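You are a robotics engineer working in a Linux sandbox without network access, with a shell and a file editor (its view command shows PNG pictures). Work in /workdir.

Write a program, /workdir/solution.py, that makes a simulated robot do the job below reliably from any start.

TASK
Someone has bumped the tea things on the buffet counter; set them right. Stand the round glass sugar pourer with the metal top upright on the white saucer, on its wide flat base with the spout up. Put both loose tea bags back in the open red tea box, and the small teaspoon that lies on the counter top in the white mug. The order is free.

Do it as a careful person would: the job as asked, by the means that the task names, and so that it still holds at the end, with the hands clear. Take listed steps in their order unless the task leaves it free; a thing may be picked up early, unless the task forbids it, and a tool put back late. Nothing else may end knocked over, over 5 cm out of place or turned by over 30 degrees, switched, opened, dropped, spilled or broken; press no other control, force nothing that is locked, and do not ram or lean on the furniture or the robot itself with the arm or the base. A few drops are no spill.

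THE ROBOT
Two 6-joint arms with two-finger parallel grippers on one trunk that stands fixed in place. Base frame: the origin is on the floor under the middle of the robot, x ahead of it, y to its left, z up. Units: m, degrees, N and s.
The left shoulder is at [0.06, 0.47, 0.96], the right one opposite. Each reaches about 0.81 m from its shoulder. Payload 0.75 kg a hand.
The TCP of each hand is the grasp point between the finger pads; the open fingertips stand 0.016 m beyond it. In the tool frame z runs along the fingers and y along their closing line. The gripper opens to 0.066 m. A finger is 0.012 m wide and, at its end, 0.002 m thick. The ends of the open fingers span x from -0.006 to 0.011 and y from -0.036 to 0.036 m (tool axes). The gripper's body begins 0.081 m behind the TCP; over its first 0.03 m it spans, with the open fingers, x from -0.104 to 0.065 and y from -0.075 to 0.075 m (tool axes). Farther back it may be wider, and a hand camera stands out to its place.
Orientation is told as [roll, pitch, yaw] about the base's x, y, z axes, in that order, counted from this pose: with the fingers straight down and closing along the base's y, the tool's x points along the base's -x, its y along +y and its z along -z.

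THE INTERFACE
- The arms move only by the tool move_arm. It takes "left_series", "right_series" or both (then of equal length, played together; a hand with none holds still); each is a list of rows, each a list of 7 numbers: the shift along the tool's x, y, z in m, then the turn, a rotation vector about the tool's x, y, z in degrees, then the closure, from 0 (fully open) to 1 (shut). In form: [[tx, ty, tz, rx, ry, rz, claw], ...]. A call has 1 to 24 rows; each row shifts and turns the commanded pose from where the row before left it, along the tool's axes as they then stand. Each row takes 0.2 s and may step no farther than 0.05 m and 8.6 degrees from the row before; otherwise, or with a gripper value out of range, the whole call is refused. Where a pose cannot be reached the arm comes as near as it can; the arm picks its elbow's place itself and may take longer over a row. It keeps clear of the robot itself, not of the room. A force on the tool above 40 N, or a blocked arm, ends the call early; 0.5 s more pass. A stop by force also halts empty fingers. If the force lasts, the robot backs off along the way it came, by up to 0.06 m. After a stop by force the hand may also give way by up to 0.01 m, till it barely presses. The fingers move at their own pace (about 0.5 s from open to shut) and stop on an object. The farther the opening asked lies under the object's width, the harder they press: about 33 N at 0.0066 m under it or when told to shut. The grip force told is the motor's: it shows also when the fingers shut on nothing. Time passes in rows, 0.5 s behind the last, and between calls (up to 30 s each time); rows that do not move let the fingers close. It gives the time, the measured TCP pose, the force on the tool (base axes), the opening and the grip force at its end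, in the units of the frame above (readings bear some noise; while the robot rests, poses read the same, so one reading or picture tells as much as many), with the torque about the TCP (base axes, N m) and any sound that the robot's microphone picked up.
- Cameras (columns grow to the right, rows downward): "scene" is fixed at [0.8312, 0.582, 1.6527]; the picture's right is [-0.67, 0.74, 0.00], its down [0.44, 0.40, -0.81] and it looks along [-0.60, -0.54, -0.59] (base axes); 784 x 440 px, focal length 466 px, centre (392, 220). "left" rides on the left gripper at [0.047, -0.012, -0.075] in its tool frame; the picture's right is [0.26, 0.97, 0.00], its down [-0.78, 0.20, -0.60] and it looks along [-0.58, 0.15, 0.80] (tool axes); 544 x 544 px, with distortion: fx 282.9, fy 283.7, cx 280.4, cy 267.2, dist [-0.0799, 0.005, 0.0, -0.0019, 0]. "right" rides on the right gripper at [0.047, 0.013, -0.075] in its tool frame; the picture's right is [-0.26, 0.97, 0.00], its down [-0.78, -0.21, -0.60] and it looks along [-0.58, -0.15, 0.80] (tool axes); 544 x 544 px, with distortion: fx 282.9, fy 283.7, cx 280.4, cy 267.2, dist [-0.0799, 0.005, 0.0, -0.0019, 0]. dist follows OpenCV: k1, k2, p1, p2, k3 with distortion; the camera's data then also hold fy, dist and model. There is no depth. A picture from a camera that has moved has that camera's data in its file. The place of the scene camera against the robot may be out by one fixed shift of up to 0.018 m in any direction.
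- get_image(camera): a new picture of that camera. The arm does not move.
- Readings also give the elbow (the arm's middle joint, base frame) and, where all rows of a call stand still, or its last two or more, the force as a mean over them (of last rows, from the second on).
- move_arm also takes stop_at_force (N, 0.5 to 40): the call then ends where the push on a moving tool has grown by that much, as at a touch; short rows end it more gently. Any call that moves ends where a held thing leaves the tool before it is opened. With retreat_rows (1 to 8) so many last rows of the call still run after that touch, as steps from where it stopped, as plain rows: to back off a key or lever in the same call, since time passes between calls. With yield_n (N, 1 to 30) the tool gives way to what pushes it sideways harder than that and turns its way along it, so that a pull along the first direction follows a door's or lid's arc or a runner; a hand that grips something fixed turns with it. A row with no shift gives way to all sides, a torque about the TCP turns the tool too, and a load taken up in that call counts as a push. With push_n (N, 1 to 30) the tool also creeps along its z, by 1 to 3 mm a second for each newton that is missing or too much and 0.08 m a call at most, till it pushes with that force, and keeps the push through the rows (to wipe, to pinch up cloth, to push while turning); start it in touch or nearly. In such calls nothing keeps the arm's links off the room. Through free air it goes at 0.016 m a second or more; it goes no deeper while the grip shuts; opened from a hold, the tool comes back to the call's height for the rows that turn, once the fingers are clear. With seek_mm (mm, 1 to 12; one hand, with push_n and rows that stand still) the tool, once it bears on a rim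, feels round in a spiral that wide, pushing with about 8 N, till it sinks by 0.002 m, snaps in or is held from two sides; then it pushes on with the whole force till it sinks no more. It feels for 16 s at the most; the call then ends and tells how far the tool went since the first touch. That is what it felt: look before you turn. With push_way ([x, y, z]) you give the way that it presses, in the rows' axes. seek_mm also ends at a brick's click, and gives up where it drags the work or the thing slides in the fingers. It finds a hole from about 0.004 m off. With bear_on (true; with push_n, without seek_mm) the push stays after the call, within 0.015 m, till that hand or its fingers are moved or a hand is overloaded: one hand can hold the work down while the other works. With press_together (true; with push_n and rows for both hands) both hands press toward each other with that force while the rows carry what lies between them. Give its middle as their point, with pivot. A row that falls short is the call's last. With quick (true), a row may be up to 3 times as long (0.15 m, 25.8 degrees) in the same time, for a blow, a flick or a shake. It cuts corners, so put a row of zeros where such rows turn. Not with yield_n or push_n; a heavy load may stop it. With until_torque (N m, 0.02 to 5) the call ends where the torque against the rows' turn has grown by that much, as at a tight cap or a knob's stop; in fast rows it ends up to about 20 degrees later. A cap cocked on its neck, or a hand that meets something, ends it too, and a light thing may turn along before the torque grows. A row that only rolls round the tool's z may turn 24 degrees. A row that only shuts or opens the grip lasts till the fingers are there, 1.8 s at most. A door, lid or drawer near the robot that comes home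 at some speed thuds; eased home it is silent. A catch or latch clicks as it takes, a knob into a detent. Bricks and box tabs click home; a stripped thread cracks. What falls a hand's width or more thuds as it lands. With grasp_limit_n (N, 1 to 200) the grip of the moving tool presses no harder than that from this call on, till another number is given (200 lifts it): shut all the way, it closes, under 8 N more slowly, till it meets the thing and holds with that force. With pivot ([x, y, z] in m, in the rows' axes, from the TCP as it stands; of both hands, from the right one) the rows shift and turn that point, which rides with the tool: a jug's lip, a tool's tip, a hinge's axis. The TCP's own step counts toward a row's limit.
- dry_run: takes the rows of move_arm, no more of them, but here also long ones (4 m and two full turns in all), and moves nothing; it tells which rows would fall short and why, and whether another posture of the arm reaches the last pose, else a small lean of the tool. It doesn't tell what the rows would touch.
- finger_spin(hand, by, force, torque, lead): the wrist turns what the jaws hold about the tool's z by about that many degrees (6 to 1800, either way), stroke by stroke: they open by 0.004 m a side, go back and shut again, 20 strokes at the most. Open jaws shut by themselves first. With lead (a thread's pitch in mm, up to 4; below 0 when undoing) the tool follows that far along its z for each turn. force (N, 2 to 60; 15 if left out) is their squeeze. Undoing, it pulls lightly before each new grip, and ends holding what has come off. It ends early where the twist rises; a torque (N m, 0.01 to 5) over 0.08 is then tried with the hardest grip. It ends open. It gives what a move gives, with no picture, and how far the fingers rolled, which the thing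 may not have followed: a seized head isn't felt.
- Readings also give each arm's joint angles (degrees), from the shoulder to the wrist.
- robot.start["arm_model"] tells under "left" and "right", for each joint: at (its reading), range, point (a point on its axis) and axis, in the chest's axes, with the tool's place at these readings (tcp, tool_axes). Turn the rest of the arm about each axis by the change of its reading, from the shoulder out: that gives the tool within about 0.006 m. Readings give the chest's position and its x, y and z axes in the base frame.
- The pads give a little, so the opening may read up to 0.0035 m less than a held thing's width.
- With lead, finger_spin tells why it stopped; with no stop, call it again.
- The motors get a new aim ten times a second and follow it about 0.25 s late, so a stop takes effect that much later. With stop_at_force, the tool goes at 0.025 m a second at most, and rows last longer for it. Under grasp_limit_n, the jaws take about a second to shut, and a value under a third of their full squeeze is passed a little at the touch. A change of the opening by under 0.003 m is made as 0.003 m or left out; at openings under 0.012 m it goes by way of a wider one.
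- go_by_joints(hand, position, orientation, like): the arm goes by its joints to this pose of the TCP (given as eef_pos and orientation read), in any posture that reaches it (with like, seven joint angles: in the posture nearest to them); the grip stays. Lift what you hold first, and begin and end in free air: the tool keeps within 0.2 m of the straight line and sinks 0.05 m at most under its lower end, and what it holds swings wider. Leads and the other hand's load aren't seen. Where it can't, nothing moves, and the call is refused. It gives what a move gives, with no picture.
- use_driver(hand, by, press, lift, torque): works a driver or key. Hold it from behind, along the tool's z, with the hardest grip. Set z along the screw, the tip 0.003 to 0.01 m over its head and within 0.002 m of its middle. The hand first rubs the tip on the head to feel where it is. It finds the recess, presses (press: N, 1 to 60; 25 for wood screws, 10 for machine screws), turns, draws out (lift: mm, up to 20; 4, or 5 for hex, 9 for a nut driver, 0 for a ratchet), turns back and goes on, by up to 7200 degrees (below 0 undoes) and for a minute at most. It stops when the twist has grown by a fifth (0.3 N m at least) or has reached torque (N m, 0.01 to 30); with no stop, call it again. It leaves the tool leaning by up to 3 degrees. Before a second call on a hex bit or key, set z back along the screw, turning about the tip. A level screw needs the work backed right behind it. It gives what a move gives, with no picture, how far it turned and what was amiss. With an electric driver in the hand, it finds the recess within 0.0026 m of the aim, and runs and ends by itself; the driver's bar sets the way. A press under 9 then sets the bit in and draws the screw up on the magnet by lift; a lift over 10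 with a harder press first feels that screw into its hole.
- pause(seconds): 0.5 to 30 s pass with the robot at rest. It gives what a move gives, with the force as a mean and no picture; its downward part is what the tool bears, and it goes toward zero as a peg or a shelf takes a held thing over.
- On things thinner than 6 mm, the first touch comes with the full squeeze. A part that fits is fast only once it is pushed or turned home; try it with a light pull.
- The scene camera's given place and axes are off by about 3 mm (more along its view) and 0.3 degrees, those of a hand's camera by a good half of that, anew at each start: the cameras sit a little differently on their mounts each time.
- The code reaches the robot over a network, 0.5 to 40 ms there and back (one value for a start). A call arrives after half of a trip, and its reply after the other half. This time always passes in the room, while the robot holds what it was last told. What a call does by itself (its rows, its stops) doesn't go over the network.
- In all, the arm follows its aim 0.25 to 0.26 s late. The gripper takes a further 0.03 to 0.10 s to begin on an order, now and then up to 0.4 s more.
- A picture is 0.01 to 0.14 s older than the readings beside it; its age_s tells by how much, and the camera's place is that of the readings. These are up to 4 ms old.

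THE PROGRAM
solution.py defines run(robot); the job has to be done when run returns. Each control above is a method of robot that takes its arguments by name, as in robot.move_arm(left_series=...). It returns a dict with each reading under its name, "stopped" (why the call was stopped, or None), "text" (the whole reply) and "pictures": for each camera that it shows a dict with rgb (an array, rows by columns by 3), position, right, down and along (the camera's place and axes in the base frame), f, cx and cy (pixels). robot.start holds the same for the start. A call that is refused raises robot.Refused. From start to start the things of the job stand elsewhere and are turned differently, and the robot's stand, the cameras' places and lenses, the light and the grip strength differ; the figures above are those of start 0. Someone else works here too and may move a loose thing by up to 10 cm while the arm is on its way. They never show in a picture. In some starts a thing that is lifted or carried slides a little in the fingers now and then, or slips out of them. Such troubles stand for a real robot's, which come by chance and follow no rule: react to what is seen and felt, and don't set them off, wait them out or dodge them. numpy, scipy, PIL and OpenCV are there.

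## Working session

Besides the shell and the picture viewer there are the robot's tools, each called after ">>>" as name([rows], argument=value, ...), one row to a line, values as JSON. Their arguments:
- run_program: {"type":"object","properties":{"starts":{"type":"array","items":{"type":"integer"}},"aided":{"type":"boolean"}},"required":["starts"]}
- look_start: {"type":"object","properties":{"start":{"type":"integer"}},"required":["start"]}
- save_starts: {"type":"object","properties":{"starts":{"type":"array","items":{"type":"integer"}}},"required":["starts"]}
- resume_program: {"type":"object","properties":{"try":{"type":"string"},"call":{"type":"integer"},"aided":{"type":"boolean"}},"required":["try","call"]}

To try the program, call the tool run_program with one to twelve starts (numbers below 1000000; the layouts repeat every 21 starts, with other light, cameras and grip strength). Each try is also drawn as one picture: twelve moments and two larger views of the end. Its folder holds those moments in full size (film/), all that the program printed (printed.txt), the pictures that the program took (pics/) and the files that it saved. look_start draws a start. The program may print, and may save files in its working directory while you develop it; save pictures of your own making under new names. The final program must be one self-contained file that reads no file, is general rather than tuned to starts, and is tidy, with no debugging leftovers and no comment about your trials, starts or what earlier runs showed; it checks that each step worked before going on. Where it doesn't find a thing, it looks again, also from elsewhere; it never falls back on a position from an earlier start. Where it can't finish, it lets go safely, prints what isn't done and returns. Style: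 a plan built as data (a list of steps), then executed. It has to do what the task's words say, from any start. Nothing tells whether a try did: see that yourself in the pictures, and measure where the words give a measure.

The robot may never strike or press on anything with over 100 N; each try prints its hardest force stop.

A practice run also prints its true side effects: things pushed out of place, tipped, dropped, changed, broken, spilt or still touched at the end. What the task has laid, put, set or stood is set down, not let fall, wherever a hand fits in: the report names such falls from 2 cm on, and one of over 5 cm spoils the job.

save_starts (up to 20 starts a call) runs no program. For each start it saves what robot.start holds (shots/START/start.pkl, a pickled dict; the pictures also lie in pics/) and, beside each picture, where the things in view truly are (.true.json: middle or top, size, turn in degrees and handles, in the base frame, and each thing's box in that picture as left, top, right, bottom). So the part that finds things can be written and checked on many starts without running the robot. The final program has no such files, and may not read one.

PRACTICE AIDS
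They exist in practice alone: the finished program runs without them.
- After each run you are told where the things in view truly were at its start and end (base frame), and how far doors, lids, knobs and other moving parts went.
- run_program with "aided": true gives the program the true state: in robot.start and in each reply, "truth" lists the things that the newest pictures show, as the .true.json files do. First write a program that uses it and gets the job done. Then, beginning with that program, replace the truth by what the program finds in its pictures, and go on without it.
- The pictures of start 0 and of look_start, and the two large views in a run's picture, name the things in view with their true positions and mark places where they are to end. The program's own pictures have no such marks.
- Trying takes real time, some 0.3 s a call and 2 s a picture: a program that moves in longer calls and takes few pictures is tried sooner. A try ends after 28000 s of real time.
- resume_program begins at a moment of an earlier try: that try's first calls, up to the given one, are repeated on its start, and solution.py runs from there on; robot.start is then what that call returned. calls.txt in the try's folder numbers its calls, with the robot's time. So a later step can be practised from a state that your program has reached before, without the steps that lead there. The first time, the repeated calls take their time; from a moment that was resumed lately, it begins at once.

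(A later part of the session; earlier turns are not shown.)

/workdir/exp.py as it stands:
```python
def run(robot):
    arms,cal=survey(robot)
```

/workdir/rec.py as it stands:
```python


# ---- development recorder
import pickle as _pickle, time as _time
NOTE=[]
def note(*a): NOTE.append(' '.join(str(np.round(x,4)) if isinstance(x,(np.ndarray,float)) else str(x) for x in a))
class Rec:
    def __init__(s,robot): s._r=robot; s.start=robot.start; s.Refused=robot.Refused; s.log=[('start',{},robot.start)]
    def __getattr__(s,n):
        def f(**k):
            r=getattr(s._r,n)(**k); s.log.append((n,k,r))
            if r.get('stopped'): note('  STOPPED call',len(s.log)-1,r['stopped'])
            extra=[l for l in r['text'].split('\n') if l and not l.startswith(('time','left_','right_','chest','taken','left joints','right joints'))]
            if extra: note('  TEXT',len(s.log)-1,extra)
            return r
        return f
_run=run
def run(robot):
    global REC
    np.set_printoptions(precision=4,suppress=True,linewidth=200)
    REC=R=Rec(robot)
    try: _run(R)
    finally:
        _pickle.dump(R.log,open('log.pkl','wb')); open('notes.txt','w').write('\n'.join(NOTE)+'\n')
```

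View /workdir/pics/m.png

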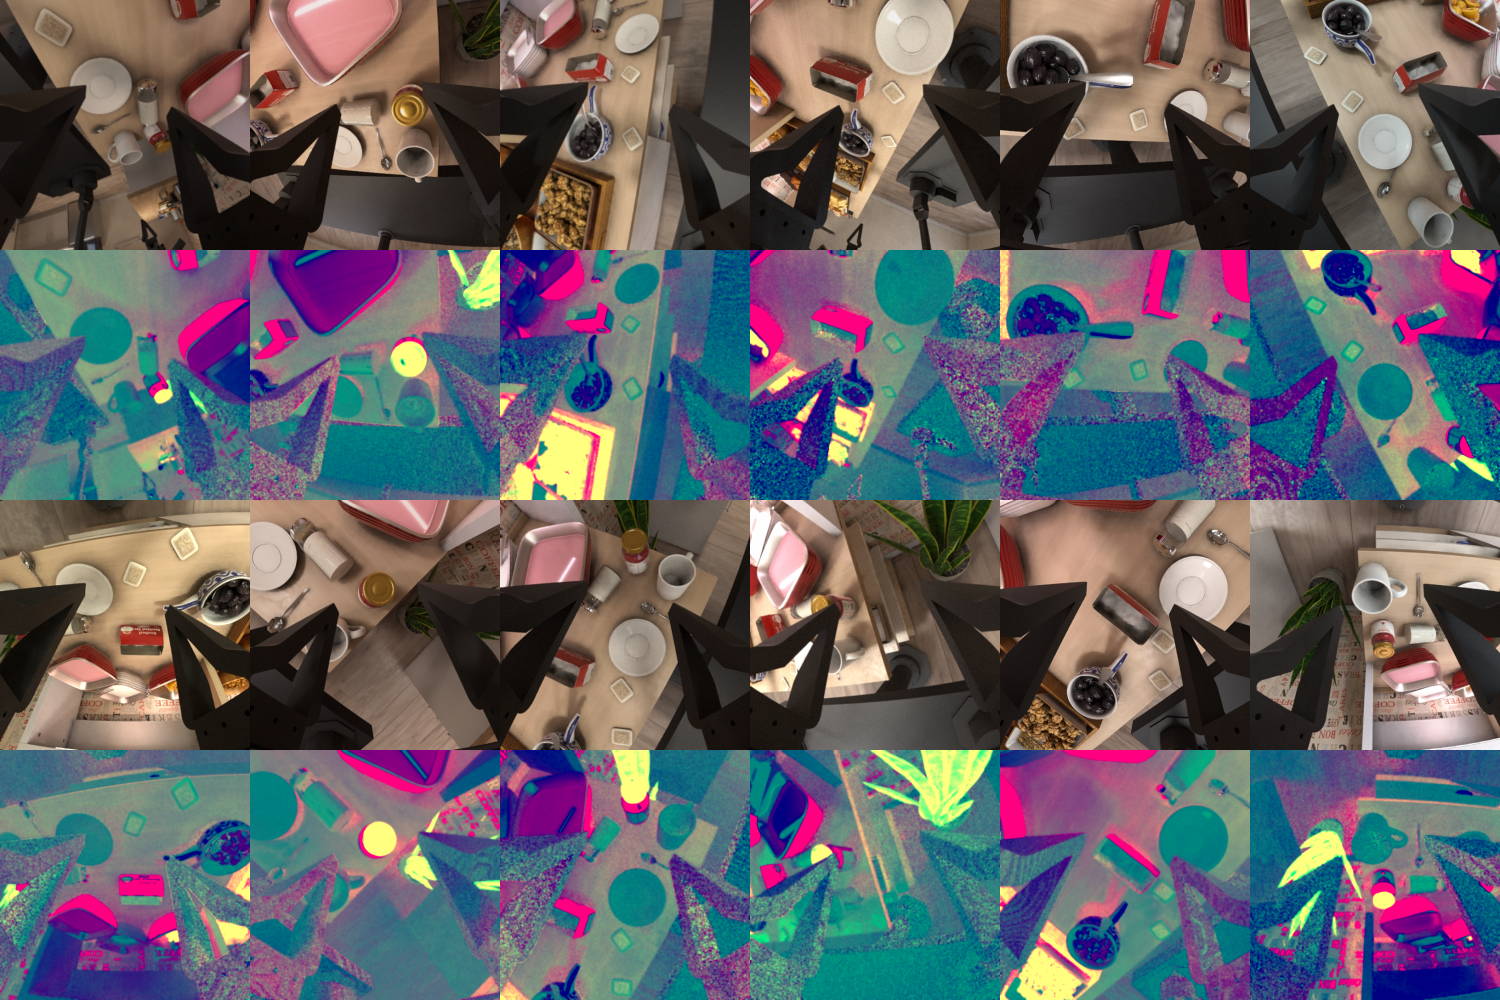

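```bash
cd /workdir && ls && wc -l src/*.py && cat build.sh lib.py xlib.py
```

```text
a1.py
a10.py
a11.py
a2.py
a3.py
a4.py
a5.py
a6.py
a7.py
a8.py
a9.py
ba.py
build.sh
data
dev.py
exp.py
head.py
kin.py
lib.py
mkdata.py
mock.py
mont.py
o1.txt
o2.txt
par.sh
pics
rec.py
runs
shots
solution.py
src
start0
summ.py
t1.py
t10.py
t11.py
t12.py
t13.py
t14.py
t2.py
t3.py
t4.py
t5.py
t6.py
t7.py
t8.py
t9.py
xlib.py
    9 src/00_head.py
  113 src/10_kin.py
  197 src/20_cal.py
  175 src/30_arm.py
   89 src/40_shapes.py
  108 src/45_find.py
  691 total
#!/bin/bash
# build.sh [exp.py] : dev build with recorder
cd /workdir; (for f in src/*.py $1; do cat $f; echo; echo; done; cat rec.py) > solution.py
import glob,pickle,json,sys,time
for _f in sorted(glob.glob('/workdir/src/*.py')): exec(compile(open(_f).read(),_f,'exec'))
np.set_printoptions(precision=4,suppress=True,linewidth=160)
CH={'left':Chain([0.06,0.47,0.96]),'right':Chain([0.06,-0.47,0.96])}
def load(n):
    DD=pickle.load(open(f'/workdir/data/{n}.pkl','rb')); V=[]
    for d in DD["views"]:
        v=View.__new__(View); v.__dict__.update(d); v.pose=Pose(*d['pose']); v.mount=Pose(*d['mount']); v.cache={}; V.append(v)
    T={}
    for t in DD["truth"]: T.setdefault(t['name'],[]).append(t)
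    return V,T,DD
def sheet(ims,cols,name='pics/m.png'):
    h=max(i.shape[0] for i in ims); w=max(i.shape[1] for i in ims); M=np.zeros((-(-len(ims)//cols)*h,cols*w,3),np.uint8)
    for k,i in enumerate(ims):
        if i.ndim==2: i=np.repeat(i[...,None],3,2)
        M[k//cols*h:k//cols*h+i.shape[0],k%cols*w:k%cols*w+i.shape[1]]=np.clip(i,0,255)
    cv2.imwrite('/workdir/'+name,M[...,::-1])
def centre_of(name,t):
    c=np.array(t['centre'])
    return c+rot_z(t['yaw'])@[-0.019,0,0] if name=='mug' else c
def draw(v,shape,pose,im=None,col=(0,255,0),zoom=1):
    im=v.rgb.copy() if im is None else im
    for e in shape.edges(pose.local(v.pose.p)):
        for p in v.project(pose.apply(elements(e.line,0.005)[0])): cv2.circle(im,tuple(np.round((p+.5)*zoom-.5).astype(int).tolist()),0 if zoom<2 else 1,col,-1)
    return im
SURVEY = (((0.42, -0.38, 1.15), 40, -150), ((0.50, -0.20, 1.15), 25, -150), ((0.38, -0.12, 1.15), 20, -70),
          ((0.32, -0.16, 1.15), 5, 30), ((0.25, -0.18, 1.16), 50, 130), ((0.40, 0.0, 1.18), 45, 150),
          ((0.50, -0.20, 1.15), 30, 150))
def jmove(a,g,still=3,speed=1):
    q=a.solve(g) if isinstance(g,Pose) else g
    return a.follow([a.joints+(q-a.joints)*k/10 for k in range(1,11)],still=still,speed=speed)
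def survey(robot):
    arms={s:Arm(robot,s) for s in ('right','left')}; cal=Calibration({s:a.chain for s,a in arms.items()})
    for side,m in (('left',-1),('right',1)):
        a=arms[side]; a.synchronise()
        for (x,y,z),lean,roll in SURVEY:
            jmove(a,a.leaning((x,y*m,z),lean,roll*m)); cal.add(a.look())
        jmove(a,a.home,0)
    note(cal.solve())
    for s,a in arms.items(): a.offsets=cal.joint_offsets(s); note(s,a.offsets,cal.errors[s][6:9]*1000)
    return arms,cal
def truth(name,look=None):
    if look: REC.get_image(camera=look)
    for n,k,r in REC.log[::-1]:
        if 'truth' in r:
            T=r['truth']; T=T['things'] if isinstance(T,dict) else T
            t=[t for t in T if t['name']==name]
            if t: return t
def paxis(t):
    a=rot_z(t['yaw'])@rot_x(t['tilt'])@UP
    return a if a[1]>0 or a[2]>0.5 else a*[-1,-1,1]
def lmove(a,g,speed=0.5,still=0,**k):
    p=a.line(g); assert p is not None,('unreachable',g.p)
    return a.follow(p,speed,still,**k)
```

```bash
cd /workdir && cat src/00_head.py src/10_kin.py src/20_cal.py
```

```text
import itertools
import math
from typing import NamedTuple

import cv2
import numpy as np
from scipy import ndimage, optimize
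from scipy.spatial.transform import Rotation

# ---------------------------------------------------------------- kinematics

UP = np.array([0.0, 0.0, 1.0])
DOWNWARD = np.diag([-1.0, 1.0, -1.0])      # tool axes at roll = pitch = yaw = 0
UPPER_ARM = np.array([0.05955, 0.0, 0.3])
FOREARM = 0.3
WRIST_TO_TCP = 0.1997
JOINT_LOW = np.array([-170.0, -100.0, 24.0, -150.0, 12.0, -168.0])
JOINT_HIGH = np.array([170.0, 66.0, 172.0, 150.0, 121.0, 168.0])


def unit(v):
    v = np.asarray(v, float)
    return v / np.maximum(np.linalg.norm(v, axis=-1, keepdims=True), 1e-12)


def rot_x(degrees):
    c, s = math.cos(math.radians(degrees)), math.sin(math.radians(degrees))
    return np.array([[1, 0, 0], [0, c, -s], [0, s, c]])


def rot_y(degrees):
    c, s = math.cos(math.radians(degrees)), math.sin(math.radians(degrees))
    return np.array([[c, 0, s], [0, 1, 0], [-s, 0, c]])


def rot_z(degrees):
    c, s = math.cos(math.radians(degrees)), math.sin(math.radians(degrees))
    return np.array([[c, -s, 0], [s, c, 0], [0, 0, 1]])


def turn(vector):
    """Rotation matrix of a rotation vector (radians)."""
    return cv2.Rodrigues(np.asarray(vector, float))[0]


def turn_of(matrix):
    """Rotation vector (radians) of a rotation matrix."""
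    return Rotation.from_matrix(matrix).as_rotvec()


def bearing(v):
    return math.degrees(math.atan2(v[1], v[0]))


def angle_between(a, b):
    return math.degrees(math.acos(np.clip(unit(a) @ unit(b), -1, 1)))


class Pose(NamedTuple):
    p: np.ndarray
    R: np.ndarray

    def __matmul__(self, other):
        return Pose(self.p + self.R @ other.p, self.R @ other.R)

    def inverse(self):
        return Pose(-self.R.T @ self.p, self.R.T)

    def apply(self, points):
        return np.asarray(points) @ self.R.T + self.p

    def local(self, points):
        return (np.asarray(points) - self.p) @ self.R

    def moved(self, shift):
        return Pose(self.p + shift, self.R)

    def toward(self, other, share):
        return Pose(self.p + (other.p - self.p) * share, self.R @ turn(turn_of(self.R.T @ other.R) * share))

    def gap(self, other):
        """Distance (m) and angle (degrees) to another pose."""
        return np.linalg.norm(other.p - self.p), math.degrees(np.linalg.norm(turn_of(self.R.T @ other.R)))


class Chain:
    """The six joints of one arm; angles in degrees."""

    def __init__(self, shoulder):
        self.shoulder = np.asarray(shoulder, float)

    def links(self, q):
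        """Tool pose, the joints' axes and a point on each axis."""
        waist = rot_z(q[0])
        upper = waist @ rot_y(q[1])
        fore = upper @ rot_y(q[2])
        rolled = fore @ rot_z(q[3])
        tool = rolled @ rot_y(q[4]) @ rot_z(q[5])
        elbow = self.shoulder + upper @ UPPER_ARM
        wrist = elbow + fore[:, 2] * FOREARM
        axes = np.array([UP, waist[:, 1], waist[:, 1], fore[:, 2], rolled[:, 1], tool[:, 2]])
        points = np.array([self.shoulder, self.shoulder, elbow, wrist, wrist, wrist])
        return Pose(wrist + tool[:, 2] * WRIST_TO_TCP, tool), axes, points

    def pose(self, q):
        return self.links(q)[0]

    def solve(self, pose):
        """Joint angles for a tool pose (elbow up, wrist bent down), or None out of reach."""
        wrist = pose.p - pose.R[:, 2] * WRIST_TO_TCP - self.shoulder
        length = np.linalg.norm(UPPER_ARM)
        cosine = (wrist @ wrist - length ** 2 - FOREARM ** 2) / (2 * length * FOREARM)
        if abs(cosine) > 1:
            return None
        bend = math.acos(cosine)
        crank = math.atan2(UPPER_ARM[0], UPPER_ARM[2])
        lean = (math.atan2(math.hypot(wrist[0], wrist[1]), wrist[2])
                - math.atan2(FOREARM * math.sin(bend), length + FOREARM * cosine))
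        arm = [bearing(wrist), math.degrees(lean - crank), math.degrees(bend + crank)]
        m = (rot_z(arm[0]) @ rot_y(arm[1] + arm[2])).T @ pose.R
        hand = [math.atan2(m[1, 2], m[0, 2]), math.acos(np.clip(m[2, 2], -1, 1)), math.atan2(m[2, 1], -m[2, 0])]
        return np.r_[arm, np.degrees(hand)]
# ---------------------------------------------------------------- cameras

BRIGHT, PALE = (1 / 3, 1 / 3, 1 / 3), (-2.0, 0.8, 1.2)      # tones: weights of log red, green and blue


def sample(image, pixels):
    """An image's values at any array of pixels; zero outside it."""
    flat = pixels.reshape(-1, 2).astype(np.float32)
    grid = np.pad(flat, ((0, -len(flat) % 512), (0, 0))).reshape(-1, 512, 2)
    values = cv2.remap(image, grid, None, cv2.INTER_LINEAR).reshape((-1,) + image.shape[2:])
    return values[:len(flat)].reshape(pixels.shape[:-1] + image.shape[2:])


def steps(image, valid, blur):
    """Direction and strength (0 to 1) of an image's edges, without those of the border of its valid part."""
    valid = valid.astype(np.float32)
    smooth = cv2.GaussianBlur(image * valid, (0, 0), blur) / (cv2.GaussianBlur(valid, (0, 0), blur) + 1e-6)
    rise = np.stack(np.gradient(smooth)[::-1], -1) * (2.5 * blur)
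    return rise * (valid / (np.linalg.norm(rise, axis=-1) + 0.15))[..., None]


class View:
    """One picture with its lens. `pose` is the camera's best known place."""

    def __init__(self, picture):
        self.rgb = np.ascontiguousarray(picture["rgb"])
        self.focal = np.array([picture["f"], picture.get("fy", picture["f"])], float)
        self.centre = np.array([picture["cx"], picture["cy"]], float)
        self.dist = np.array(picture.get("dist", np.zeros(5)), float)
        axes = np.array([picture["right"], picture["down"], picture["along"]], float).T
        self.pose = Pose(np.array(picture["position"], float), Rotation.from_matrix(axes).as_matrix())
        self.free = np.ones(self.rgb.shape[:2], bool)
        self.cache = {}

    def project(self, points):
        """Pixels of points of the base frame; far outside the picture for those out of sight."""
        local = self.pose.local(points)
        depth = np.maximum(local[..., 2], 1e-4)
        x, y = local[..., 0] / depth, local[..., 1] / depth
        k1, k2, p1, p2, k3 = self.dist
        r2 = np.minimum(x * x + y * y, 3.0)
        gain = 1 + r2 * (k1 + r2 * (k2 + r2 * k3))
        u = x * gain + 2 * p1 * x * y + p2 * (r2 + 2 * x * x)
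        v = y * gain + p1 * (r2 + 2 * y * y) + 2 * p2 * x * y
        pixels = np.stack([u, v], -1) * self.focal + self.centre
        return np.where((r2 < 3.0)[..., None], pixels, -1000.0)

    def tone(self, weights):
        return np.log(self.rgb + np.float32(6)) @ np.float32(weights)

    def edges(self, tone, blur):
        key = (tone, round(2 * math.log2(np.clip(blur, 1, 12))))
        if key not in self.cache:
            self.cache[key] = steps(self.tone(tone), self.free, 2 ** (key[1] / 2))
        return self.cache[key]

    def sees(self, pixels):
        return sample(self.free.view(np.uint8), pixels) > 0

    def straighten(self, pixels):
        """Pixels as undistorted x/z and y/z of the camera's frame."""
        matrix = np.array([[self.focal[0], 0, self.centre[0]], [0, self.focal[1], self.centre[1]], [0, 0, 1]])
        pixels = np.asarray(pixels, float).reshape(-1, 1, 2)
        return cv2.undistortPointsIter(pixels, matrix, self.dist, None, None, (3, 20, 1e-8)).reshape(-1, 2)


LW, SW = 1.5, 0.6


class Calibration:
    """Finds each arm's joint offsets and its camera's seat by a bundle adjustment of the hand pictures."""

    OFFSET_SPREAD = np.r_[np.radians([1.2, 0.7, 0.7, 4.0, 2.5, 4.0]), [0.002] * 3, np.radians([0.25] * 3)]
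    VIEW_SPREAD = np.r_[[0.0004] * 3, np.radians([0.08] * 3)]

    def __init__(self, chains):
        self.chains = chains
        self.errors = {side: np.zeros(12) for side in chains}
        self.sift = cv2.SIFT_create(nfeatures=1500, contrastThreshold=0.015)
        self.views, self.features, self.pairs = [], [], []
        self.landmarks = []

    def joint_offsets(self, side):
        return np.degrees(self.errors[side][:6])

    def camera(self, view):
        """The camera's pose for a hand view, and its derivative by the arm's twelve errors."""
        error = self.errors[view.side]
        tool, axes, points = self.chains[view.side].links(view.joints + np.degrees(error[:6]))
        pose = tool @ Pose(view.mount.p + error[6:9], turn(error[9:]) @ view.mount.R)
        slope = np.zeros((6, 12))
        slope[:3, :6], slope[3:, :6] = np.cross(axes, pose.p - points).T, axes.T
        slope[:3, 6:9] = slope[3:, 9:] = tool.R
        return pose, slope

    def add(self, view):
        grey = cv2.cvtColor(view.rgb, cv2.COLOR_RGB2GRAY)
        keys, marks = self.sift.detectAndCompute(grey, view.free.astype(np.uint8))
        if len(keys) < 20:
            return
        spots = view.straighten([key.pt for key in keys])
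        marks = np.sqrt(marks / marks.sum(1, keepdims=True))
        for other, (other_spots, other_marks) in enumerate(self.features):
            likeness = marks @ other_marks.T
            best = likeness.argmax(1)
            second, first = np.partition(likeness, -2, axis=1)[:, -2:].T
            mine = np.flatnonzero((1 - first < 0.6 * (1 - second)) & (likeness.argmax(0)[best] == np.arange(len(best))))
            if len(mine) < 14:
                continue
            inliers = cv2.findEssentialMat(spots[mine], other_spots[best[mine]], np.eye(3), cv2.RANSAC, 0.999,
                                           1.0 / view.focal[0])[1]
            if inliers is not None and inliers.sum() >= 14:
                self.pairs += [((len(self.views), i), (other, best[i])) for i in mine[inliers.ravel() > 0]]
        self.views.append(view)
        self.features.append((spots, marks))

    def sightings(self):
        """For all matched features: index of the view, index of the point, place in the picture."""
        group = {}
        for a, b in self.pairs:
            merged = group.get(a, {a}) | group.get(b, {b})
            if len({view for view, _ in merged}) == len(merged):
                group.update(dict.fromkeys(merged, merged))
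        tracks = sorted({tuple(sorted(track)) for track in group.values()})
        rows = [(view, k, *self.features[view][0][i]) for k, track in enumerate(tracks) for view, i in track]
        rows += [(self.views.index(view), k, *spot) for k, (_, spots) in enumerate(self.landmarks, len(tracks))
                 for view, spot in spots.items()]
        rows = np.array(rows).reshape(-1, 4)
        heights = np.r_[np.zeros(len(tracks)), [height for height, _ in self.landmarks]]
        return rows[:, 0].astype(int), rows[:, 1].astype(int), rows[:, 2:], heights

    def solve(self):
        """Adjust the errors and the views' poses; returns the number of well matched features of each arm."""
        seen_in, point_of, spots, heights = self.sightings()
        if len(spots) < 100:
            return dict.fromkeys(self.chains, 0)
        count, sides, focal = len(self.views), list(self.chains), self.views[0].focal[0]
        weight = 1 / np.r_[np.tile(self.OFFSET_SPREAD, len(sides)), np.tile(self.VIEW_SPREAD, count)] ** 2
        state = np.r_[np.concatenate([self.errors[side] for side in sides]), np.zeros(6 * count)]
        shared = 12 * len(sides)

        def total(values, index):
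            sums = np.zeros((index.max() + 1,) + values.shape[1:])
            np.add.at(sums, index, values)
            return sums

        def place_views():
            slopes = np.zeros((count, 6, len(state)))
            for k, side in enumerate(sides):
                self.errors[side] = state[12 * k:12 * k + 12].copy()
            for k, view in enumerate(self.views):
                first = 12 * sides.index(view.side)
                pose, slopes[k, :, first:first + 12] = self.camera(view)
                slopes[k, :, shared + 6 * k:shared + 6 * k + 6] = np.eye(6)
                own = state[shared + 6 * k:shared + 6 * k + 6]
                view.pose = Pose(pose.p + own[:3], turn(own[3:]) @ pose.R)
            return (np.array([v.pose.p for v in self.views])[seen_in],
                    np.array([v.pose.R for v in self.views])[seen_in], slopes.reshape(6 * count, -1))

        def stack(rows):
            return rows.reshape(-1, rows.shape[-1])

        known = heights > 0
        trust = np.ones(len(spots))
        for scale in np.r_[np.geomspace(5 if self.landmarks else 30, 0.6, 12), [0.6] * 4]:
            eyes, axes, slopes = place_views()
            rays = unit(np.einsum("nij,nj->ni", axes, np.c_[spots, np.ones(len(spots))]))
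            across = (np.eye(3) - rays[:, :, None] * rays[:, None, :]) * (trust + 1e-3)[:, None, None]
            points = np.linalg.solve(total(across, point_of) + 1e-9 * np.eye(3),
                                     total(across @ eyes[:, :, None], point_of))[:, :, 0]
            reach = points[point_of] - eyes
            local = np.einsum("nji,nj->ni", axes, reach)
            depth = np.maximum(local[:, 2], 0.05)
            expected = local[:, :2] / depth[:, None]
            miss = (expected - spots) * focal
            trust = (local[:, 2] > 0.05) / (1 + (miss ** 2).sum(1) / scale ** 2)
            by_local = np.concatenate([np.broadcast_to(np.eye(2), (len(spots), 2, 2)), -expected[:, :, None]], 2)
            root = np.sqrt(trust) / scale * np.where(known[point_of], LW, SW)
            by_point = by_local @ axes.transpose(0, 2, 1) * (root * focal / depth)[:, None, None]
            by_view = np.zeros((len(spots), 2, count, 6))
            by_view[np.arange(len(spots)), :, seen_in] = np.concatenate(
                [-by_point, np.cross(by_point, reach[:, None, :])], 2)
            rest = np.concatenate([by_view.reshape(len(spots), 2, -1), (miss * root[:, None])[:, :, None]], 2)
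            by_height = (known[:, None] * UP / 0.001)[:, None, :]
            off_height = np.zeros((len(points), 1, rest.shape[2]))
            off_height[:, 0, -1] = by_height[:, 0, 2] * (points[:, 2] - heights)
            back, lift = by_point.transpose(0, 2, 1), by_height.transpose(0, 2, 1)
            absorbed = np.linalg.solve(total(back @ by_point, point_of) + lift @ by_height + 1e-3 * np.eye(3),
                                       total(back @ rest, point_of) + lift @ off_height)
            rest = np.r_[stack(rest - by_point @ absorbed[point_of]), stack(off_height - by_height @ absorbed)]
            normal = rest.T @ rest
            state -= np.linalg.solve(slopes.T @ normal[:-1, :-1] @ slopes + np.diag(weight),
                                     slopes.T @ normal[:-1, -1] + weight * state)
        place_views()
        self.points = points[total(trust > 0.4, point_of) >= 3]
        side_of = np.array([view.side for view in self.views])[seen_in]
        return {side: int((trust[side_of == side] > 0.4).sum()) for side in sides}
```

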